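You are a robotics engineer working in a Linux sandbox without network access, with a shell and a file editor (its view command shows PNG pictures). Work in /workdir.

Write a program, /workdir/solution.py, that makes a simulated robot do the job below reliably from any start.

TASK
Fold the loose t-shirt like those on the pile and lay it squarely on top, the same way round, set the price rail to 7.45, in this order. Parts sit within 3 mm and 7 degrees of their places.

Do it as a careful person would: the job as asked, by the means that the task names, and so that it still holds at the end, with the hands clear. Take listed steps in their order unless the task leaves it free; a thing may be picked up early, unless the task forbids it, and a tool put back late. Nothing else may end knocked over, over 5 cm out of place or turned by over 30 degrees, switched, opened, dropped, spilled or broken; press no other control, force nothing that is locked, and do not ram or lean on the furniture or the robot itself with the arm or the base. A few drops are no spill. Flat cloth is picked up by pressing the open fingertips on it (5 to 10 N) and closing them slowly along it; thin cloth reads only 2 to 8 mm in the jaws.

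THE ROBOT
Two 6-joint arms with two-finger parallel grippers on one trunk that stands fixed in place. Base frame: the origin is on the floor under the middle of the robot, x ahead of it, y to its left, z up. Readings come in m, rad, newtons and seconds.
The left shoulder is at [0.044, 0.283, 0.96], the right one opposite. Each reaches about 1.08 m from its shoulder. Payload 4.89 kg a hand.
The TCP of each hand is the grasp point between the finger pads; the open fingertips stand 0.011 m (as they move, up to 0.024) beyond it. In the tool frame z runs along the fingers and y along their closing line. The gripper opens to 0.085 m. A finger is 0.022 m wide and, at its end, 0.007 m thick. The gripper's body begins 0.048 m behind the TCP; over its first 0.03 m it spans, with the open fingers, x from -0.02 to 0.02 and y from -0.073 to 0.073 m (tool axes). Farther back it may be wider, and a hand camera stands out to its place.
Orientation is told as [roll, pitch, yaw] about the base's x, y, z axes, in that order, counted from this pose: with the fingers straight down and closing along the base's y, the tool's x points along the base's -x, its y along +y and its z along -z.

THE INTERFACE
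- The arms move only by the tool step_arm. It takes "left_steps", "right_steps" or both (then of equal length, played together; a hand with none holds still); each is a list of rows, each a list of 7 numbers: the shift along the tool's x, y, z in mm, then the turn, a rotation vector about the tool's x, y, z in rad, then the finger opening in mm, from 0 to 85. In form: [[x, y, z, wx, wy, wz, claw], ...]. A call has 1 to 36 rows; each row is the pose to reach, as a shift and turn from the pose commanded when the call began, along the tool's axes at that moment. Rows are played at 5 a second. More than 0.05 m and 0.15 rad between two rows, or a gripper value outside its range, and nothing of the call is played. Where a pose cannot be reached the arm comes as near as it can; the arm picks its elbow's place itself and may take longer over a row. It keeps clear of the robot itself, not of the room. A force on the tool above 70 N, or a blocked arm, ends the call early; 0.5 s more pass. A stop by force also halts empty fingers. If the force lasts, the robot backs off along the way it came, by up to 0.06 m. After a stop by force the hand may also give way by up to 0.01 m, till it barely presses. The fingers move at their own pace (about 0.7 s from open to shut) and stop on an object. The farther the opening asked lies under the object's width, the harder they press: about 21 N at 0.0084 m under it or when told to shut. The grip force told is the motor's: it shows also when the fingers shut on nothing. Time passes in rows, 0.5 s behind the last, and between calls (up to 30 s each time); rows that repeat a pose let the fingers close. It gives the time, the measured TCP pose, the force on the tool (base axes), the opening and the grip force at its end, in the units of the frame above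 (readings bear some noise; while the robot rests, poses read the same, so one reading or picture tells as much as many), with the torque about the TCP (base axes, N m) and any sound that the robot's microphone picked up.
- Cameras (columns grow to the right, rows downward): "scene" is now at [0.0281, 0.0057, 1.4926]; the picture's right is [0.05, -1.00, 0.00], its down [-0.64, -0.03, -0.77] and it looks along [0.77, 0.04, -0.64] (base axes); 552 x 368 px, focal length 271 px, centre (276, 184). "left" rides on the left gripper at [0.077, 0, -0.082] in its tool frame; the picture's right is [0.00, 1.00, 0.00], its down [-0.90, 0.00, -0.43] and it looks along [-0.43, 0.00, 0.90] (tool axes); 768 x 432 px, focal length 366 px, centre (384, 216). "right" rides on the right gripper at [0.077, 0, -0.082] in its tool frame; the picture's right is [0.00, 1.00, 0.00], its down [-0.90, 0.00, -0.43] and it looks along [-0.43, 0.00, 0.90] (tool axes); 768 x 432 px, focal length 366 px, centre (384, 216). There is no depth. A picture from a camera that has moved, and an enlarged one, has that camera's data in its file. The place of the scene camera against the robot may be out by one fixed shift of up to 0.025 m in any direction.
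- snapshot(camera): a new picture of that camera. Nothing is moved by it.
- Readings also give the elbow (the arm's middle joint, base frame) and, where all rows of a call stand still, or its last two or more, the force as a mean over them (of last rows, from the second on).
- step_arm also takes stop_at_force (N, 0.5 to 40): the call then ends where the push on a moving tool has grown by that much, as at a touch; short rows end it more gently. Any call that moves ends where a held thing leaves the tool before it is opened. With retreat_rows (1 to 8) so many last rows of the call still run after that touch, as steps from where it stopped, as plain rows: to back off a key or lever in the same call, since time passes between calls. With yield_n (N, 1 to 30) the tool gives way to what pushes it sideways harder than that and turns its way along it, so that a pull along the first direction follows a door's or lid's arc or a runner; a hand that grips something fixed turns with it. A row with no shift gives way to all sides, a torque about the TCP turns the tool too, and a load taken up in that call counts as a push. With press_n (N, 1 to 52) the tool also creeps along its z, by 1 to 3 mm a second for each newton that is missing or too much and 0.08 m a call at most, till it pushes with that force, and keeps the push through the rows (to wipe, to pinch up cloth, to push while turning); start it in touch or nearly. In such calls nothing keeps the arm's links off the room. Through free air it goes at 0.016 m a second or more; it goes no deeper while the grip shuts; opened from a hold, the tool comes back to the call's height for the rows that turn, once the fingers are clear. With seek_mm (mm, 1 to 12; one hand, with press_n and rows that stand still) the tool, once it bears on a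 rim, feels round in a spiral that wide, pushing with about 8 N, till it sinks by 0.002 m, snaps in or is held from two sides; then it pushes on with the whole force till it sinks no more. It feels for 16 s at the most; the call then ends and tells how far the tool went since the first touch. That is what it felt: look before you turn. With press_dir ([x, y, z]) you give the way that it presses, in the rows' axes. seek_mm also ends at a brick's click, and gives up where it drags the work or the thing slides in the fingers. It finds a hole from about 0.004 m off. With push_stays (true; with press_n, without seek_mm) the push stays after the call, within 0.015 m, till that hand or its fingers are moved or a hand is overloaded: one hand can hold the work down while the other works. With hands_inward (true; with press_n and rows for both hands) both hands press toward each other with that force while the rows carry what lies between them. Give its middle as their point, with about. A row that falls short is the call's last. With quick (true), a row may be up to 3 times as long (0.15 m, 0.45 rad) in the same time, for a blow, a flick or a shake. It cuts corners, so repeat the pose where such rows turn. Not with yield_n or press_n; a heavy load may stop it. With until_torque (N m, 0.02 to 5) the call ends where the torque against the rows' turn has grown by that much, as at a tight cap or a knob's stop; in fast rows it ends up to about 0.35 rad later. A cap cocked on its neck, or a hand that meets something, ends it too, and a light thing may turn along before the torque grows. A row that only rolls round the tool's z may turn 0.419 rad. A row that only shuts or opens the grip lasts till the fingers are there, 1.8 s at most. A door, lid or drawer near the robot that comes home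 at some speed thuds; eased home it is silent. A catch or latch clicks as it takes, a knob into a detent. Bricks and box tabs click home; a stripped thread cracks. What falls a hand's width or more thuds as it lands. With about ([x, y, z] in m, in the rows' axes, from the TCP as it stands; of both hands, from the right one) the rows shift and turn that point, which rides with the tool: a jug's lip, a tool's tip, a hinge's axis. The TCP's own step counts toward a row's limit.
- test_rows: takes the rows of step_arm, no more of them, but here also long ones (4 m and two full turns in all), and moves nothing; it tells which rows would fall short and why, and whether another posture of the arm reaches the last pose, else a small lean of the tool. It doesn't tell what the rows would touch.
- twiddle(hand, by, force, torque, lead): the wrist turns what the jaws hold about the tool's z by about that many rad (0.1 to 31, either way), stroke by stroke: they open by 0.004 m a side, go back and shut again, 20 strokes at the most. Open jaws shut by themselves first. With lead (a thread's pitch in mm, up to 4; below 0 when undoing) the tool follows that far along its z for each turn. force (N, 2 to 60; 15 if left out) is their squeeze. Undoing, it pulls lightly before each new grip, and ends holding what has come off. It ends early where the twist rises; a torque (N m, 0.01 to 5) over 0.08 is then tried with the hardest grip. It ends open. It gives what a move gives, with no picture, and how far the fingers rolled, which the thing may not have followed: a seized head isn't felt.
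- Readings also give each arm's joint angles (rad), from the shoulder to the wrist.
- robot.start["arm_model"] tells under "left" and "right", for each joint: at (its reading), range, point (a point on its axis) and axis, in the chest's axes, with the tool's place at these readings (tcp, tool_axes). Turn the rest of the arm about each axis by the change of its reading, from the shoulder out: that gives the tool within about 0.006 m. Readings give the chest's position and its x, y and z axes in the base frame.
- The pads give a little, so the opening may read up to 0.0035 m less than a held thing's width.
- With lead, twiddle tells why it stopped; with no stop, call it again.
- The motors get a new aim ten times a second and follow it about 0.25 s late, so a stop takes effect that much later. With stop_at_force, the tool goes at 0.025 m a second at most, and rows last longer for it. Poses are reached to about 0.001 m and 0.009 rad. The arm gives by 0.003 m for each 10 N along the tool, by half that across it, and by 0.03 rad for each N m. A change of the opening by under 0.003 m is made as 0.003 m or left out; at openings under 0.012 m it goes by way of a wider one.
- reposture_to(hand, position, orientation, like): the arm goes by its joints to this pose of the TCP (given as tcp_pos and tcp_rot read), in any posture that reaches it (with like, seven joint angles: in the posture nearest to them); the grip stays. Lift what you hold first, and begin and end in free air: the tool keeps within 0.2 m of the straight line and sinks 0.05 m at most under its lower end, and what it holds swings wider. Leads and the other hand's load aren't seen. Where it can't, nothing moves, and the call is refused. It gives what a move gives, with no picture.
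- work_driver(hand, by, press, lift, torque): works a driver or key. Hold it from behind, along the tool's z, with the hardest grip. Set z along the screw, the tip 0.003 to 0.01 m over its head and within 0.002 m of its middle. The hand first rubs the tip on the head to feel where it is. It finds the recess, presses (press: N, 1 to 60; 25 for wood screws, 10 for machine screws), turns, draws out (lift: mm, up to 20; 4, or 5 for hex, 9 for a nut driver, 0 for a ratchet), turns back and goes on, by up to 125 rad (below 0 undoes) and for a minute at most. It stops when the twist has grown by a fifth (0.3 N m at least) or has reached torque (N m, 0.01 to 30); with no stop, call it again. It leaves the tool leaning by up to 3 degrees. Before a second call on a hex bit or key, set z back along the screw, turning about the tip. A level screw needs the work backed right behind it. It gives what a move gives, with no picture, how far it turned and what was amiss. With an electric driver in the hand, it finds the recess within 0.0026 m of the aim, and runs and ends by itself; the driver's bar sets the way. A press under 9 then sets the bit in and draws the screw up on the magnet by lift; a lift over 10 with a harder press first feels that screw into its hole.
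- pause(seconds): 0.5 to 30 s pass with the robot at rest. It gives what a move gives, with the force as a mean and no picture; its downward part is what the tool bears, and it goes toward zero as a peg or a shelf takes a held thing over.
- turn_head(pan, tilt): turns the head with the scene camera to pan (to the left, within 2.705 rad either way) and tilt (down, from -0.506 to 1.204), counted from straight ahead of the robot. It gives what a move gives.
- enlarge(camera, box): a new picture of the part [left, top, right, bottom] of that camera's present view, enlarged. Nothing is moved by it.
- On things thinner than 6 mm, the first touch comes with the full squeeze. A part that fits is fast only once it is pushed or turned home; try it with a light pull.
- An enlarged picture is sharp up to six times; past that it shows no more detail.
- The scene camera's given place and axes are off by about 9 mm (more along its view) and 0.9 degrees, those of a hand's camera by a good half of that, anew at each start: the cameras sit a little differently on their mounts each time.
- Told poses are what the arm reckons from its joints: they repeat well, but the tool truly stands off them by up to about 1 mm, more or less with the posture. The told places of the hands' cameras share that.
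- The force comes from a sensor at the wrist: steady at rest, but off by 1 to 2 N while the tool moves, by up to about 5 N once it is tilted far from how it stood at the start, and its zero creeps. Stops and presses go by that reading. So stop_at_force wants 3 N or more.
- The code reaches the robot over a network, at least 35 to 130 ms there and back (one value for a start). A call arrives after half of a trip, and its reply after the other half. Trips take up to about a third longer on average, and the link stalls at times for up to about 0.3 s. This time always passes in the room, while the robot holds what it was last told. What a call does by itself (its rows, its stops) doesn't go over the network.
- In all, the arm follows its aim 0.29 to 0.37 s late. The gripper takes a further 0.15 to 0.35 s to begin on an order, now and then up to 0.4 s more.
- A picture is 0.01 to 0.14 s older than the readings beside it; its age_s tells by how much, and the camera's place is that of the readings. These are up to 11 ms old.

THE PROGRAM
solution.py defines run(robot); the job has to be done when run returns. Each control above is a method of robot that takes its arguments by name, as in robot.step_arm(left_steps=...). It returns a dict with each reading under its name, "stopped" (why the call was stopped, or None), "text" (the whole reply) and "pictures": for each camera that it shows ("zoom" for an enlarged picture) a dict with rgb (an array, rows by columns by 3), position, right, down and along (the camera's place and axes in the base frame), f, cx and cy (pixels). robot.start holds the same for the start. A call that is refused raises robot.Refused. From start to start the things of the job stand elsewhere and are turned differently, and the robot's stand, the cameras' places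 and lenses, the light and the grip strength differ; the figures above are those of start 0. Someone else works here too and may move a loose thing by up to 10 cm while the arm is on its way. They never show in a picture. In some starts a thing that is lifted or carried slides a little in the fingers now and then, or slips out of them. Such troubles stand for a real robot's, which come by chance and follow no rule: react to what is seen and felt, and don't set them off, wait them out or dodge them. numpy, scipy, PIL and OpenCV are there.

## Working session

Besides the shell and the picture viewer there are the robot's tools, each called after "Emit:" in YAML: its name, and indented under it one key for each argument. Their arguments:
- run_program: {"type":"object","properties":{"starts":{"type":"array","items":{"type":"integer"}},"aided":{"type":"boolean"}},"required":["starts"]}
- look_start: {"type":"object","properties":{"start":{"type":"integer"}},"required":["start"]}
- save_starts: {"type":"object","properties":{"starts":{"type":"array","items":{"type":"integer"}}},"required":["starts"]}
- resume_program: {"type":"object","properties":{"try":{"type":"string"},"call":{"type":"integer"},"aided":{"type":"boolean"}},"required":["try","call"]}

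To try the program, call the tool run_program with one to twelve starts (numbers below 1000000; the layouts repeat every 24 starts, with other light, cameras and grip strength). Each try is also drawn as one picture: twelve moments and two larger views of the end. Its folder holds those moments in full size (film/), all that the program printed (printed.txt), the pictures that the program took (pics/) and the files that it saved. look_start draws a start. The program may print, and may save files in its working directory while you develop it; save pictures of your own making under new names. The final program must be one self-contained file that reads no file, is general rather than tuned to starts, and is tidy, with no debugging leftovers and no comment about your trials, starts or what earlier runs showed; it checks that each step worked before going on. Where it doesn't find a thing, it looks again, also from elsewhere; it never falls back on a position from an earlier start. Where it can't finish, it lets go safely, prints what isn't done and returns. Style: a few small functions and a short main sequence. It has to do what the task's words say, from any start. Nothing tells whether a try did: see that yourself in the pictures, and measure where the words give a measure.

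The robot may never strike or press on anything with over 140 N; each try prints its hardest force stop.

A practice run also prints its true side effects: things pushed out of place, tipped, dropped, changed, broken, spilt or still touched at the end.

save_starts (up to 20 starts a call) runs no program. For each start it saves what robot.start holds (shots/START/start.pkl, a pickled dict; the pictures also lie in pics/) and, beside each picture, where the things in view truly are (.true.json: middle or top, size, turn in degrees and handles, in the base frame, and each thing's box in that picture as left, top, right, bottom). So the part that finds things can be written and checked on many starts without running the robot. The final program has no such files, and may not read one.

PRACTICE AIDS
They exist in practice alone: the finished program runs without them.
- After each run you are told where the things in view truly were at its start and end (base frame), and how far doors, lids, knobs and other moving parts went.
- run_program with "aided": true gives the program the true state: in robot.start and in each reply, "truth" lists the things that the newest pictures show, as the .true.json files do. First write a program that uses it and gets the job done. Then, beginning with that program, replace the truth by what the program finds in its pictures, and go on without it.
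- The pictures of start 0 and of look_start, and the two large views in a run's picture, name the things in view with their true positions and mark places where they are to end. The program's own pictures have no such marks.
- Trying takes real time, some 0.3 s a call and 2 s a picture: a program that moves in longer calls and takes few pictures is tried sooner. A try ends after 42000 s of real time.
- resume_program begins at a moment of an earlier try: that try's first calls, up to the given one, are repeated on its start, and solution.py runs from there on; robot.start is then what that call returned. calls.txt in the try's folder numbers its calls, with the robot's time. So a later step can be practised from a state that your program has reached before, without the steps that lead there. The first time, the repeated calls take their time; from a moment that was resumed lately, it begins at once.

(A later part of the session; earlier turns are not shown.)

View /workdir/pics/m.png

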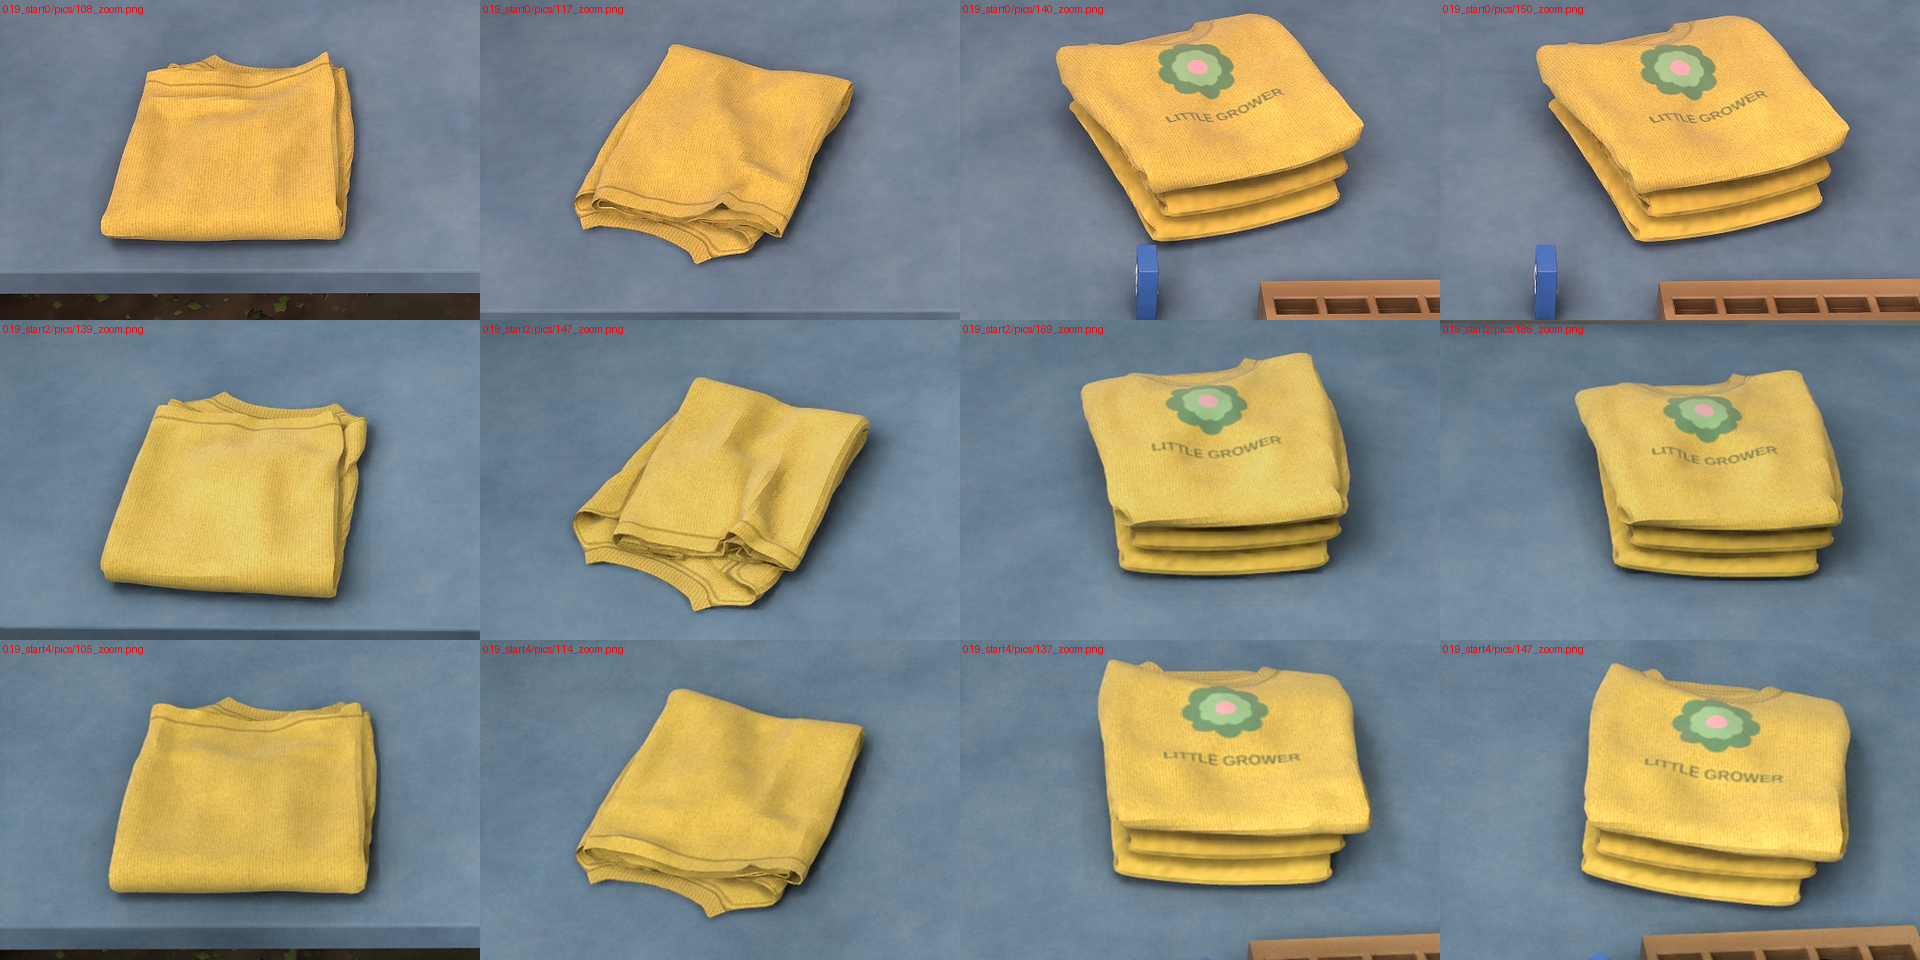

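```bash
cd /workdir && ls && ls src dev && wc -l src/* && cat src/a_motion.py
```

```text
__pycache__
dev
pics
runs
shots
solution.py
src
start0
dev:
base.py
build.sh
cal.pkl
data.py
e1.py
e10.py
e11.py
e2.py
e3.py
e4.py
e5.py
e6.py
e7.py
e8.py
e9.py
ed.py
f1.py
f2.py
hooks.py
kin.py
last.sh
mock.py
mont.py
off.py
rect.py
see.py
t1.py
t10.py
t2.py
t3.py
t4.py
t5.py
t6.py
t7.py
t8.py
t9.py
x1.py
x2.py
zm.sh
zsel.py

src:
a_motion.py
b_vision.py
c_cell.py
d_shirt.py
e_pile.py
f_tiles.py
  199 src/a_motion.py
  160 src/b_vision.py
   83 src/c_cell.py
  166 src/d_shirt.py
   89 src/e_pile.py
  108 src/f_tiles.py
  805 total
"""Fold the loose t-shirt, lay it on the pile and set the price rail to 7.45.

Points are in the robot's base frame, except that heights count from the table top.
"""
from collections import namedtuple

import cv2
import numpy as np
from numpy import radians
from scipy import ndimage
from scipy.optimize import least_squares
from scipy.spatial.transform import Rotation


class Failed(Exception):
    """A step could not be done."""


# ---------------------------------------------------------------- geometry

UP = np.array([0.0, 0.0, 1.0])
SIDES = {'left': 1, 'right': -1}
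ARM_BASE = {'left': np.array([0.06, 0.42]), 'right': np.array([0.06, -0.42])}
SHOULDER_HEIGHT = 0.96
ROUGH_TABLE_HEIGHT = 0.74  # the cameras are calibrated to it; the arms measure the true height by touch
FINGERS_DOWN = np.diag([-1.0, 1.0, -1.0])
FINGERTIP = 0.0235  # how far the shut fingertips stand beyond the TCP


def about(axis, angle):
    return Rotation.from_euler(axis, angle).as_matrix()


def wrapped(angle, period=2 * np.pi):
    return (angle + period / 2) % period - period / 2


def bearing(vector):
    return np.arctan2(vector[1], vector[0])


def aim(heading=0.0, pitch=0.0, roll=0.0, spin=0.0):
    """Tool axes: fingers down and spun, then tipped leftward by roll and forward by pitch."""
    return about('z', heading) @ about('y', -pitch) @ about('x', roll) @ about('z', spin) @ FINGERS_DOWN


class Place:
    """A level frame on the table: u runs ahead along its angle, v to the left."""

    def __init__(self, xy, angle):
        self.xy, self.angle = np.array(xy[:2], float), angle
        self.u, self.v = about('z', angle).T[:2]

    def __call__(self, u=0.0, v=0.0, height=0.0):
        return np.array([*self.xy, height]) + u * self.u + v * self.v

    def points(self, local):
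        return local @ np.array([self.u, self.v, UP]) + self()

    def toward(self, other, share):
        return Place(self.xy + share * (other.xy - self.xy), self.angle + share * (other.angle - self.angle))

    def near(self, other, distance, degrees):
        return np.linalg.norm(self.xy - other.xy) < distance and abs(self.angle - other.angle) < radians(degrees)


def placed(point, at, angle):
    """The place, turned by angle, whose own point (u, v) lies at the given spot."""
    return Place(np.array(at) - Place((0, 0), angle)(*point)[:2], angle)


class Pose(namedtuple('Pose', 'tip axes opening')):
    """A hand: where its fingertips are when shut, its tool axes and its opening in mm."""

    def moved(self, by):
        return self._replace(tip=self.tip + by)

    def opened(self, opening):
        return self._replace(opening=opening)

    @property
    def tcp(self):
        return self.tip - FINGERTIP * self.axes[:, 2]


def touching(point, axes, opening=0):
    """The pose in which the lowest edge of the fingertips is at the point."""
    edge = 0.010 * np.clip(-3 * axes[2, 0], -1, 1)
    drawn_back = 0.0125 * (opening / 85) ** 2
    return Pose(point + axes @ [-edge, 0, drawn_back], axes, opening)


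# ---------------------------------------------------------------- moving the arms

def tilt_and_yaw(hand, pose):
    """The tool's tilt and its yaw, the latter within the range of the last joint."""
    fingers = pose.axes[:, 2]
    tilt = np.cross(-UP, fingers)
    tilt *= np.arccos(np.clip(-fingers[2], -1, 1)) / (np.linalg.norm(tilt) + 1e-12)
    level = Rotation.from_rotvec(-tilt).as_matrix() @ pose.axes @ FINGERS_DOWN
    outward = bearing(pose.tip[:2] - ARM_BASE[hand])
    return np.array([*tilt[:2], outward + wrapped(bearing(level[:, 0]) - outward)])


def blend(hand, a, b, share):
    x, y, yaw = (1 - share) * tilt_and_yaw(hand, a) + share * tilt_and_yaw(hand, b)
    axes = Rotation.from_rotvec([x, y, 0]).as_matrix() @ aim(yaw)
    return Pose(a.tip + share * (b.tip - a.tip), axes, a.opening + share * (b.opening - a.opening))


class Arms:
    """Plays poses on the two arms and keeps track of where they are."""

    def __init__(self, robot):
        self.robot, self.table, self.reply = robot, ROUGH_TABLE_HEIGHT, robot.start
        self.pose = {hand: self.measured(hand, min(85, self.width(hand))) for hand in SIDES}

    def width(self, hand):
        return 1000 * self.reply[hand + '_width']

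    def measured(self, hand, opening=0):
        axes = Rotation.from_euler('xyz', self.reply[hand + '_tcp_rot']).as_matrix() @ FINGERS_DOWN
        return Pose(self.reply[hand + '_tcp_pos'] + FINGERTIP * axes[:, 2] - self.table * UP, axes, opening)

    def reaches(self, hand, pose):
        """Whether the pose leaves the elbow a little bent."""
        fingers = pose.axes[:, 2]
        wrist = pose.tcp - 0.242 * fingers - [*ARM_BASE[hand], SHOULDER_HEIGHT - self.table]
        out = np.linalg.norm(wrist[:2])
        plane = bearing(wrist) + SIDES[hand] * np.arcsin(0.134 / out)
        link = np.array([-fingers[2], fingers[:2] @ [np.cos(plane), np.sin(plane)]])
        return np.linalg.norm([np.sqrt(out ** 2 - 0.134 ** 2), wrist[2]] - 0.1 * link / np.linalg.norm(link)) < 0.798

    def least_pitch(self, hand, poses_at, most=38):
        """The smallest pitch at which all the poses that go with it are within reach."""
        return next((pitch for pitch in radians(np.arange(most + 1))
                     if all(self.reaches(hand, pose) for pose in poses_at(pitch))), radians(most))

    def go(self, stops, step=0.045, **options):
        """Takes the hands through the stops (each a dict of poses by hand); tells whether they arrived."""
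        now = {hand: self.pose[hand] for stop in stops for hand in stop}
        rows = []
        for stop in stops:
            goal = {**now, **stop}
            count = 1 + int(max(max(np.linalg.norm(goal[h].tcp - now[h].tcp) / step,
                                    np.linalg.norm(tilt_and_yaw(h, goal[h]) - tilt_and_yaw(h, now[h])) / 0.14) for h in now))
            rows += [{h: blend(h, now[h], goal[h], i / count) for h in now} for i in range(1, count + 1)]
            now = goal
        return all(self.play(rows[i:i + 36], **options) for i in range(0, len(rows), 36))

    def move(self, hand, *poses, **options):
        return self.go([{hand: pose} for pose in poses], **options)

    def play(self, rows, **options):
        steps = {}
        for hand in rows[0]:
            start = self.pose[hand]
            steps[hand + '_steps'] = [[*(1000 * start.axes.T @ (row[hand].tcp - start.tcp)).tolist(),
                                       *Rotation.from_matrix(start.axes.T @ row[hand].axes).as_rotvec().tolist(),
                                       float(row[hand].opening)] for row in rows]
        self.reply = self.robot.step_arm(**steps, **options)
        arrived = not self.reply['stopped']
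        for hand, goal in rows[-1].items():
            actual = self.measured(hand, goal.opening)
            miss = np.linalg.norm(actual.tip - goal.tip)
            arrived = arrived and miss < (0.04 if 'press_n' in options else 0.015)
            self.pose[hand] = goal if arrived and 'press_n' not in options else actual
        return arrived

    def lift(self, height=0.12, hands=SIDES):
        """Raises those of the hands that are lower than the height."""
        low = {h: self.pose[h].moved((height - self.pose[h].tip[2]) * UP) for h in hands if self.pose[h].tip[2] < height}
        return not low or self.go([low])

    def let_go(self, hands=SIDES):
        self.play([{h: self.pose[h].opened(min(85, max(30, self.width(h) + 12))) for h in hands}] * 3)
        self.lift(hands=hands)

    def park(self):
        """Takes both hands out of the scene camera's view of the table."""
        self.lift()
        self.go([{hand: Pose(np.array([0.57, y, 0.26]), aim(), self.pose[hand].opening)
                  for hand, y in (('left', 0.68), ('right', -0.58))}])


def carried(pose, start, now):
    """The pose that goes along with a thing as it moves from start to now."""
    turn = about('z', now.angle - start.angle)
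    return Pose(now() + turn @ (pose.tip - start()), turn @ pose.axes, pose.opening)


def shifted(poses, by):
    return {hand: pose.moved(by) for hand, pose in poses.items()}


def opened(poses, opening):
    return {hand: pose.opened(opening) for hand, pose in poses.items()}
```

```bash
cd /workdir && cat src/b_vision.py src/c_cell.py
```

```text
# ---------------------------------------------------------------- pictures

# Colours as (log R/G, log B/G, log brightness), counted from the table's colour; each lit and in shade.
COLOURS = {'table': [(0, 0, 0), (0, 0, -0.5)], 'yellow': [(0.36, -0.87, 0.07), (0.45, -1.1, -0.5)],
           'wood': [(0.44, -0.48, 0), (0.6, -0.6, -0.7)], 'green': [(-0.25, -0.5, -0.06), (-0.4, -0.55, -0.7)],
           'red': [(0.96, -0.26, -0.06), (1.2, -0.2, -0.7)], 'blue': [(-0.16, 0.3, 0.04), (-0.3, 0.4, -0.6)],
           'purple': [(0.5, 0.33, 0.08), (0.55, 0.4, -0.6)], 'black': [(0.21, -0.12, -0.45), (0.2, -0.1, -1.2)],
           'white': [(0.2, -0.13, 0.4), (0.2, -0.13, 0.1)]}
CELL = 0.002
RASTER = np.stack(np.meshgrid(np.arange(0.5, 1.4, CELL), np.arange(-0.7, 0.85, CELL), 0, indexing='ij'), -1)[:, :, 0]
DIRECTIONS = np.array([[np.cos(a), np.sin(a)] for a in radians(np.arange(0, 360, 7.5))])


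class View:
    """A picture with the corrected place of its camera."""

    def __init__(self, picture, camera, error):
        self.picture, self.camera = picture, camera
        self.middle, self.focal = np.array([picture['cx'], picture['cy']]), picture['f']
        self.correct(error)
        light = np.log(cv2.GaussianBlur(picture['rgb'], (0, 0), 0.7).astype(np.float32) + 4)
        red, green, blue = np.moveaxis(light, -1, 0)
        self.shade = light.mean(-1)
        colour = np.stack([red - green, blue - green, self.shade], -1)
        bluish = colour[(blue - red > 0.14) & (blue - red < 0.5) & (self.shade > 4.2)]
        weight = np.array([1, 1, 0.3])
        kinds = np.concatenate(list(COLOURS.values())) * weight
        colour = (colour - np.median(bluish[::5], 0)) * weight
        likeness = colour @ kinds.T - (kinds ** 2).sum(1) / 2
        self.likeness = dict(zip(COLOURS, np.moveaxis(np.maximum(likeness[..., ::2], likeness[..., 1::2]), -1, 0)))
        self.best = likeness.max(-1)

    def correct(self, error):
        axes = np.column_stack([self.picture[k] for k in ('right', 'down', 'along')])
        self.place = self.picture['position'] + axes @ error[:3] - ROUGH_TABLE_HEIGHT * UP
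        self.axes = axes @ Rotation.from_rotvec(error[3:]).as_matrix()

    def pixels(self, points):
        ray = (points - self.place) @ self.axes
        return self.middle + self.focal * ray[..., :2] / np.maximum(ray[..., 2:], 0.01)

    def points(self, pixels, height=0.0):
        ray = np.column_stack([(pixels - self.middle) / self.focal, np.ones(len(pixels))]) @ self.axes.T
        return self.place + ray * (height - self.place[2]) / ray[:, 2:]

    def sample(self, image, points):
        at = (self.pixels(points) - 0.5).astype(np.float32)
        return cv2.remap(image.astype(np.float32), at[..., 0], at[..., 1], cv2.INTER_LINEAR)

    def mask(self, colour):
        """Where the colour shows, up to the middle of its blurred edge against the table."""
        core = ndimage.binary_opening(self.likeness[colour] == self.best)
        return core | ndimage.binary_dilation(core, iterations=3, mask=self.likeness[colour] > self.likeness['table'])

    def covered_by(self, points):
        hull = cv2.convexHull(np.clip(self.pixels(points), -2e4, 2e4).astype(np.int32))
        return cv2.fillConvexPoly(np.zeros(self.shade.shape, np.uint8), hull, 1) > 0


def blobs(mask, neck=2, least=60):
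    """The pixels of each patch of the mask; patches that touch by a thin neck are told apart."""
    cores, count = ndimage.label(ndimage.binary_erosion(mask, iterations=neck))
    if not count:
        return []
    distance, nearest = ndimage.distance_transform_edt(cores == 0, return_indices=True)
    owner = cores[tuple(nearest)] * (mask & (distance < 2.5 * neck))
    sizes = np.bincount(owner.ravel())
    return [np.argwhere(owner == k)[:, ::-1] + 0.5 for k in 1 + np.argsort(-sizes[1:])[:8] if sizes[k] >= least]


def prism(outline, low, high):
    return np.array([(u, v, h) for u, v in outline for h in (low, high)])


def block(length, width, low, high):
    return prism([(a * length / 2, b * width / 2) for a in (-1, 1) for b in (-1, 1)], low, high)


def fit(view, pixels, shape, angles):
    """Places a shape so that its outline in the view hugs the pixels; gives the misfit (m) and the place."""
    extent = (pixels @ DIRECTIONS.T).max(0)
    middle = view.points(pixels.mean(0, keepdims=True), shape[:, 2].mean())[0]
    size = np.linalg.norm(middle - view.place) / view.focal

    def gaps(x):
        gap = (view.pixels(Place(x[:2], x[2]).points(shape)) @ DIRECTIONS.T).max(0) - extent
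        return gap - np.clip(gap.mean(), -1.5, 1.0)

    fits = [least_squares(gaps, [*placed(shape.mean(0)[:2], middle[:2], a).xy, a], loss='soft_l1', x_scale=[1, 1, 20])
            for a in angles]
    best = min(fits, key=lambda f: f.cost)
    return size * np.abs(best.fun).mean(), Place(best.x[:2], best.x[2])


# ---------------------------------------------------------------- calibrating the cameras

def bare_table(view):
    return view.sample(view.mask('table'), RASTER) > 0.5


def mottling(view):
    """The fine pattern of the bare table top from above, and where it is seen."""
    bare = cv2.erode(bare_table(view).astype(np.float32), np.ones((7, 7)))
    shade = view.sample(view.shade, RASTER) * bare
    fine, coarse = (cv2.GaussianBlur(shade, (0, 0), s) / (cv2.GaussianBlur(bare, (0, 0), s) + 1e-6) for s in (1, 5))
    return np.clip(fine - coarse, -0.02, 0.02) * bare, bare


def same_spots(first, second, reach, size=48):
    """Pairs of points at which two rasters of mottling show the same patch of table."""
    both, pairs = first[1] * second[1] > 0, []
    for i in range(reach, both.shape[0] - size - reach, size // 2):
        for j in range(reach, both.shape[1] - size - reach, size // 2):
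            patch = np.s_[i:i + size, j:j + size]
            if both[patch].mean() < 0.6:
                continue
            around = second[0][i - reach:i + size + reach, j - reach:j + size + reach]
            score = cv2.matchTemplate(around, first[0][patch], cv2.TM_CCOEFF_NORMED)
            p, q = np.unravel_index(score.argmax(), score.shape)
            if score[p, q] > 0.5 and 0 < p < 2 * reach and 0 < q < 2 * reach:
                peak = [(a - c) / (2 * (a - 2 * b + c)) for a, b, c in (score[p - 1:p + 2, q], score[p, q - 1:q + 2])]
                here = RASTER[patch][both[patch]].mean(0)
                pairs.append([here, here + CELL * np.array([p + peak[0] - reach, q + peak[1] - reach, 0])])
    return np.array(pairs).reshape(-1, 2, 3)


def calibrate(views):
    """The errors of the camera mounts that make all views agree on the table top, if they can be told."""
    spread = np.repeat([0.005, 0.009, 0.02, 0.016], 3)
    x = np.zeros(12)

    def disagreement(x):
        for view in views:
            view.correct(x[:6] if view.camera == 'right' else x[6:])
        return np.concatenate([x / spread] + [1000 * (a.points(p) - b.points(q))[:, :2].ravel() for a, p, b, q in links])

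    for reach in (36, 4):
        rasters, links = [mottling(view) for view in views], []
        for i, a in enumerate(views):
            for j, b in enumerate(views[:i]):
                pairs = same_spots(rasters[i], rasters[j], reach)
                links.append((a, a.pixels(pairs[:, 0]), b, b.pixels(pairs[:, 1])))
        for loss in ('soft_l1', 'cauchy'):
            x = least_squares(disagreement, x, loss=loss, x_scale=spread).x
        disagreement(x)
    if min(sum(len(p) for a, p, b, _ in links if (a.camera == b.camera) == same) for same in (True, False)) < 30:
        return {}
    return {'right': x[:6], 'scene': x[6:]}


def table_edges(views):
    """The x of the table's near edge and the y of its right edge, from views taken over the table."""
    top = ndimage.binary_opening(sum(bare_table(view) for view in views) > 0, iterations=2)
    parts = ndimage.label(top)[0]
    top = parts == 1 + np.bincount(parts.ravel())[1:].argmax()
    near = RASTER[top.argmax(0)[top.any(0)], 0, 0]
    right = RASTER[0, top.argmax(1)[top.any(1)], 1]
    return [np.median(edge[edge < np.percentile(edge, 15) + 0.008]) - CELL / 2 for edge in (near, right)]


# ---------------------------------------------------------------- the work place

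SHIRT_SIDE, RAIL_SIDE = (0.83, 0.25), (0.8, -0.23)
LOOKOUTS = [Pose(np.array([0.66, 0.08, 0.39]), aim(radians(20), radians(12)), 85),
            Pose(np.array([0.62, -0.25, 0.32]), aim(), 85),
            Pose(np.array([0.74, -0.28, 0.30]), aim(radians(90)), 85),
            Pose(np.array([0.74, -0.12, 0.30]), aim(radians(-90)), 85)]


class Cell:
    """The robot at its table: the arms, the calibrated cameras and what is known of the table."""

    def __init__(self, robot):
        self.robot, self.arms = robot, Arms(robot)
        self.errors = dict.fromkeys(('left', 'right', 'scene'), np.zeros(6))
        robot.turn_head(pan=0.0, tilt=0.7)
        self.overview = self.snapshot('scene')
        self.arms.park()
        views = []
        for lower in (0.0, 0.06):
            views += [self.zoom(SHIRT_SIDE), self.zoom(RAIL_SIDE)]
            views += [self.look_from(pose.moved(-lower * UP)) for pose in LOOKOUTS]
            self.arms.park()
            self.errors.update(calibrate(views))
            if self.errors['right'].any():
                break
        else:
            raise Failed('the cameras could not be calibrated')
        self.near_edge, self.right_edge = table_edges(views[-2:])
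        self.top = np.array([[x, y, 0] for x in (self.near_edge, 1.25) for y in (self.right_edge, 0.8)])
        self.feel_table()

    def snapshot(self, camera):
        return View(self.robot.snapshot(camera=camera)['pictures'][camera], camera, self.errors[camera])

    def zoom(self, xy, span=0.8):
        half = span * self.overview.focal * np.array([1 / 2, 1 / 3])
        middle = np.clip(self.overview.pixels(np.array([*xy[:2], 0])), half, 2 * self.overview.middle - half)
        box = np.concatenate([middle - half, middle + half]).astype(int).tolist()
        return View(self.robot.enlarge(camera='scene', box=box)['pictures']['zoom'], 'scene', self.errors['scene'])

    def look_from(self, pose, hand='right'):
        self.arms.move(hand, pose, pose)
        return self.snapshot(hand)

    def survey(self):
        """Views of the right half of the table, each taken only when the ones before were not enough."""
        self.arms.park()
        yield self.zoom(RAIL_SIDE)
        yield self.zoom(SHIRT_SIDE)
        for pose in LOOKOUTS[::-1]:
            yield self.look_from(pose)

    def free_spot(self, allowed, near, room=0.05):
        """The allowed spot of bare table that has room around it and is nearest to a point."""
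        self.arms.park()
        clear = CELL * ndimage.distance_transform_edt(bare_table(self.zoom(RAIL_SIDE)))
        x, y = RASTER[..., 0], RASTER[..., 1]
        allowed = allowed & (x > self.near_edge + 0.03) & (y > self.right_edge + 0.03) & (x < 0.88)
        cost = np.hypot(x - near[0], y - near[1]) + 30 * np.maximum(room - clear, 0)
        return RASTER[allowed][cost[allowed].argmin()]

    def feel_table(self):
        arms = self.arms
        spot = self.free_spot(RASTER[..., 1] < 0.05, near=RAIL_SIDE, room=0.06)
        arms.move('right', Pose(spot + 0.12 * UP, aim(), 0), Pose(spot + 0.025 * UP, aim(), 0))
        arms.move('right', Pose(spot - 0.025 * UP, aim(), 0), step=0.002, stop_at_force=3)
        if not arms.reply['stopped']:
            raise Failed('the table top was not felt')
        arms.table += arms.pose['right'].tip[2] + 0.0003 * arms.reply['right_contact_force'][2]
        arms.pose = {hand: arms.measured(hand, pose.opening) for hand, pose in arms.pose.items()}
        arms.lift()

    def find(self, views, colour, shape, angles, misfit, neck=2):
        """The place of a thing in the first of the views that shows it well, or None."""
        for view in views:
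            mask = view.mask(colour) & view.covered_by(np.vstack([self.top, self.top + 0.055 * UP]))
            fits = [fit(view, pixels, shape, angles) for pixels in blobs(mask, neck)]
            if fits and min(f[0] for f in fits) < misfit:
                return min(fits, key=lambda f: f[0])[1]
        return None
```

```bash
cd /workdir && cat src/d_shirt.py src/e_pile.py
```

```text
# ---------------------------------------------------------------- handling cloth

def vee(frame, u, height, pitch=0, opening=0, apart=0.066):
    """Both hands side by side at u, leaning outward, their jaws closing along u."""
    return {hand: Pose(frame(u, side * apart, height), aim(frame.angle, radians(pitch), radians(-20 * side), -np.pi / 2), opening)
            for hand, side in SIDES.items()}


def approach(cell, poses):
    cell.arms.lift()
    cell.arms.go([shifted(poses, 0.09 * UP)])
    return cell.arms.go([shifted(poses, 0.008 * UP)])


def slide(cell, hand, point, heading, path, force):
    """Presses the open fingertips on a thing and draws it over the table along a path of places."""
    arms = cell.arms

    def poses_at(pitch):
        return [carried(touching(point, aim(heading, pitch), 85), path[0], place) for place in path]

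    if approach(cell, {hand: poses_at(arms.least_pitch(hand, poses_at))[0]}):
        places = [path[0]] * 4
        for a, b in zip(path, path[1:]):
            count = 1 + int(max(np.linalg.norm(b.xy - a.xy) / 0.015, abs(b.angle - a.angle) / 0.135))
            places += [a.toward(b, i / count) for i in range(1, count + 1)]
        arms.play([{hand: carried(arms.pose[hand], path[0], place)} for place in (places + path[-1:])[:36]], press_n=force)
    arms.lift()


def pinch(cell, poses, inward):
    """Presses the open fingertips on the cloth and shuts them along it, the inner finger standing still."""
    arms = cell.arms
    if not approach(cell, poses):
        return False
    arms.play([{h: arms.pose[h].moved(inward[h] * share * pose.opening / 2000).opened((1 - share) * pose.opening)
                for h, pose in poses.items()} for share in (0, 0, 0, 1 / 3, 2 / 3, 1, 1, 1)], press_n=7)
    return holds_cloth(arms)


def holds_cloth(arms):
    print('   widths', arms.width('left'), arms.width('right'))
    return all(arms.width(hand) > 1.5 for hand in SIDES)


def release(arms, outward, wipe):
    """Opens the jaws and wipes outward, which lays the pinched edge flat."""
    arms.play([{h: arms.pose[h].moved(out * outward[h] + up * UP).opened(30) for h in SIDES}
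               for out, up in [(0, 0), (0.015, 0), (0.015 + wipe / 3, 0), (0.015 + 2 * wipe / 3, 0), (0.015 + wipe, 0),
                               (0.015 + wipe, 0.02), (0.015 + wipe, 0.05), (0.015 + wipe, 0.09)]])


# ---------------------------------------------------------------- folding the shirt

# Half outlines of the shirt, with u from the hem to the collar and v from its middle line.
SPREAD = [(0, 0.1665), (0.249, 0.204), (0.340, 0.259), (0.408, 0.138), (0.45, 0.052)]
FOLDED = [(-0.003, 0.092), (0.44, 0.088), (0.447, 0.055)]
CUFF_GRIP, CUFF_SLANT, HEM_GRIP = (0.318, 0.234), radians(31), (0.011, 0.1565)
PACKET_LENGTH = 0.23


def outline(left, right, thickness):
    return prism(left + [(u, -v) for u, v in right], 0.001, thickness)


STAGES = {'open': outline(SPREAD, SPREAD, 0.003), 'half': outline(SPREAD, FOLDED, 0.004),
          'strip': outline(FOLDED, FOLDED, 0.006), 'packet': block(PACKET_LENGTH, 0.185, 0.002, 0.014)}


def see_shirt(cell):
    cell.arms.park()
    view = cell.zoom(SHIRT_SIDE)
    return view, max(blobs(view.mask('yellow'), 3, 2000), key=lambda b: view.points(b).mean(0)[1])


def find_shirt(cell, stage, angle):
    view, pixels = see_shirt(cell)
    misfit, place = fit(view, pixels, STAGES[stage], [angle])
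    print(stage, 'misfit %.1f' % (misfit * 1000), place.xy.round(3), np.degrees(place.angle).round(1), 't', cell.arms.reply['t'])
    return place


def crowding(shirt):
    """How far left the shirt's middle line passes the robot; the arms get in each other's way if too far."""
    return shirt(-0.32)[1]


def draw_rightward(cell, shirt, grip, limit):
    """Pulls the shirt by its right side, swinging it about a point beyond the collar, until there is room to fold."""
    angle = shirt.angle + (crowding(shirt) - limit) / 0.87
    goal = Place((cell.near_edge + 0.025 + 0.1665 * abs(np.sin(angle)), limit + 0.32 * np.sin(angle)), angle)
    print('   goal', goal.xy, np.degrees(goal.angle))
    slide(cell, 'left', shirt(*grip, 0.004), shirt.angle - np.pi / 2, [shirt, goal], 4)


def fold_side(cell, shirt, side):
    """Takes the cuff and the hem corner of one side and folds them over the back."""
    arms = cell.arms
    slant = side * CUFF_SLANT
    cuff, hem = shirt(CUFF_GRIP[0], side * CUFF_GRIP[1]), shirt(HEM_GRIP[0], side * HEM_GRIP[1])
    first = arms.least_pitch('left', lambda pitch: [touching(cuff, aim(shirt.angle + slant, pitch))])
    last = arms.least_pitch('left', lambda pitch: [touching(shirt(0.33, -side * 0.05), aim(shirt.angle - slant, pitch))])
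    hem_axes = aim(shirt.angle, radians(20))
    if not pinch(cell, {'left': touching(cuff, aim(shirt.angle + slant, first), 46), 'right': touching(hem, hem_axes, 46)},
                 {'left': -side * Place((0, 0), shirt.angle + slant).v, 'right': -side * shirt.v}):
        return arms.let_go()

    def over(u, v, line, share, extra):
        turn, flap = np.pi * share, v - line
        return shirt(u, side * (line + flap * np.cos(turn)), 0.85 * flap * np.sin(turn) + 0.002 + (0.010 + extra) * share)

    arms.go([{'left': touching(over(0.330, 0.214, 0.106, share, 0.003 * (side > 0)),
                               aim(shirt.angle + slant * np.cos(np.pi * share), first + (last - first) * share)),
              'right': touching(over(0.011, 0.1335, 0.092, share, 0), hem_axes)} for share in np.arange(1, 17) / 16])
    holds_cloth(arms)
    release(arms, {'left': -side * Place((0, 0), shirt.angle - slant).v, 'right': -side * shirt.v}, 0.015)


def take_hem(cell, shirt):
    """Scoops up the hem that hangs over the table's edge and shuts the jaws on its faces."""
    edge = Place((cell.near_edge, shirt.xy[1] + np.tan(shirt.angle) * (cell.near_edge - shirt.xy[0])), 0)

    def lower_finger_at(u, height, opening, pitch=70):
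        poses = vee(edge, u, height, pitch, opening)
        across = np.cos(radians(pitch)) * edge.u + np.sin(radians(pitch)) * UP
        return {h: p.moved(across * opening / 2000 + 0.0125 * (opening / 85) ** 2 * p.axes[:, 2]) for h, p in poses.items()}

    cell.arms.go([lower_finger_at(-0.08, 0.1, 75, 30), lower_finger_at(-0.055, -0.042, 75)])
    cell.arms.go([lower_finger_at(-0.009, -0.042, 75), lower_finger_at(-0.009, -0.002, 70)], step=0.012)
    cell.arms.play([lower_finger_at(-0.009, 0, opening) for opening in (55, 40, 25, 10, 0, 0, 0)])
    return edge if holds_cloth(cell.arms) else None


def fold_hem(cell, shirt):
    """Draws the strip back by its hem and lays the hem on the shoulders."""
    arms, reach = cell.arms, 0.18
    edge = take_hem(cell, shirt)
    if not edge:
        return arms.let_go()
    crease = Place(edge(0.02), 0)
    arc = [vee(crease, -reach * np.cos(turn) - 0.02 * i / 20, reach * np.sin(turn) * (1 - 0.12 * min(1, i / 8)) + 0.018 * i / 20,
               25 * max(0, 1 - i / 6), apart=0.0665) for i, turn in enumerate(np.linspace(radians(30), np.pi, 21))]
    arms.go([vee(edge, -0.012, 0.03, 65), arc[0]], step=0.015)
    arms.go(arc[1:])
    holds_cloth(arms)
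    release(arms, dict.fromkeys(SIDES, crease.u), 0.02)


def turn_packet(cell, packet):
    """Turns the folded shirt on the table so that its crease points away from the robot."""
    clear = Place((cell.near_edge + 0.16, 0.2), packet.angle)
    turn = 1.13 * (radians(165) - packet.angle)
    slide(cell, 'left', packet(0, 0, 0.015), radians(-10) - turn / 2, [packet, clear, Place(clear.xy, packet.angle + turn)], 5)


def find_crease(cell, packet):
    """The middle of the packet's crease, with u pointing out of the packet."""
    view, pixels = see_shirt(cell)
    rough = Place(packet.xy, packet.angle - np.pi)
    u, v = ((view.points(pixels, 0.010) - rough()) @ np.array([rough.u, rough.v]).T).T
    middle = np.mean(np.percentile(v[u > u.max() - 0.05], [0.5, 99.5]))
    left, right = (u[abs(v - middle - side * 0.06) < 0.012].max() for side in (1, -1))
    print('   crease', left, right, middle, 'length', np.ptp(u), 'width', np.ptp(v))
    return Place(rough((left + right) / 2, middle), rough.angle + np.arctan2(right - left, 0.12))


# ---------------------------------------------------------------- the pile

PILE_HEIGHT = 0.042
PILE = np.array([(u, side * v, height - below) for side in (1, -1) for below in (0, 0.021) for u, v, height in
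                 [(0.110, 0.050, 0.027), (0.088, 0.088, 0.032), (-0.012, 0.093, 0.034), (-0.105, 0.084, 0.027), (-0.116, 0.062, 0.027)]])
FULL_PILE = np.vstack([PILE, PILE + 0.021 * UP])


def find_pile(cell, shape=PILE):
    pile = cell.find(cell.survey(), 'yellow', shape, radians([-30, 0, 30]), 0.006 if shape is PILE else 0.015, neck=3)
    if not pile:
        raise Failed('the pile was not found')
    print('pile', pile.xy, np.degrees(pile.angle), 't', cell.arms.reply['t'])
    return pile


def laying_path(pile):
    """The hands' way from where the hanging collar meets the pile's far edge to where the crease lies down."""
    return [vee(pile, u, PILE_HEIGHT + height, pitch, apart=0.0665)
            for u, height, pitch in [(0.10, 0.235, 68), (0.097, 0.195, 65), (-0.09, 0.014, 45)]]


def can_lay(arms, pile, spare=0.0):
    beyond = Place(pile(spare), pile.angle)
    return all(arms.reaches(hand, pose) for poses in laying_path(beyond) for hand, pose in poses.items())


def bring_pile_near(cell, home):
    """Draws the pile by the least amount that lets both hands lay the shirt on it."""
    easy = Place((min(home.xy[0], 0.95), -0.06), np.clip(home.angle, radians(4), radians(13)))
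    pile = home
    for _ in range(4):
        if can_lay(cell.arms, pile):
            return pile
        goal = next((p for p in (pile.toward(easy, share) for share in np.linspace(0, 1, 21)) if can_lay(cell.arms, p, 0.012)), easy)
        print('   goal', goal.xy, np.degrees(goal.angle))
        slide(cell, 'right', pile(-0.01, 0, PILE_HEIGHT - 0.004), 0.3, [pile, pile.toward(goal, 1.1)], 10)
        pile = find_pile(cell)
    raise Failed('the pile could not be brought within reach')


def lay_on_pile(cell, crease, pile):
    """Lifts the packet by its crease and lays it face up on the pile."""
    arms = cell.arms
    grips = {h: touching(p.tip, p.axes, 56) for h, p in vee(crease, -0.008, 0).items()}
    if not pinch(cell, grips, dict.fromkeys(SIDES, -crease.u)):
        return arms.let_go()
    arms.go([vee(crease, u, height, pitch, apart=0.0665) for u, height, pitch in
             [(-0.04, 0.04, 0), (-0.10, 0.17, 10), (-0.14, 0.29, 30)]], step=0.02)
    far, *down = laying_path(pile)
    arms.go([far] * 4, step=0.02)
    cell.zoom(pile(0.15), 0.6)
    holds_cloth(arms)
    arms.go(down + down[-1:], step=0.012)
    arms.go([vee(pile, u, PILE_HEIGHT + height, 45, 30) for u, height in [(-0.09, 0.014), (-0.097, 0.018), (-0.15, 0.04)]], step=0.012)
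    arms.lift(0.16)


def push_pile(cell, pile, goal):
    """Pushes the bottom of the pile toward the goal with the side of a fingertip, off centre to turn it."""
    arms = cell.arms
    way = Place(pile.xy, bearing(goal.xy - pile.xy))
    distance = min(np.linalg.norm(goal.xy - pile.xy), 0.09)
    aside = np.clip(-0.0064 * (goal.angle - pile.angle) / max(distance, 0.06), -0.025, 0.025)
    line = way.points(np.array([(-back, aside, 0) for back in np.arange(0, 0.2, 0.002)])) - pile()
    back = 0.002 * np.sum((abs(line @ pile.u) < 0.113) & (abs(line @ pile.v) < 0.09)) + 0.011

    def poses_at(pitch):
        axes = aim(way.angle + np.pi / 2, pitch, radians(-12), -np.pi / 2)
        return [Pose(way(u - back, aside, 0.012), axes, 0) for u in (-0.03, distance)]

    pitch = arms.least_pitch('right', poses_at, 60)
    print('   push', np.degrees(way.angle), distance, aside, back, pitch and np.degrees(pitch))
    start, end = poses_at(pitch)
    arms.move('right', start.moved(0.12 * UP - 0.03 * way.v), start)
    arms.move('right', end, step=0.008)
    arms.move('right', end.moved(-0.03 * way.u))
    arms.lift(0.14)


def return_pile(cell, home):
    for _ in range(6):
        pile = find_pile(cell, FULL_PILE)
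        if pile.near(home, 0.02, 20):
            return
        push_pile(cell, pile, home)
    raise Failed('the pile is not back in its place')
```

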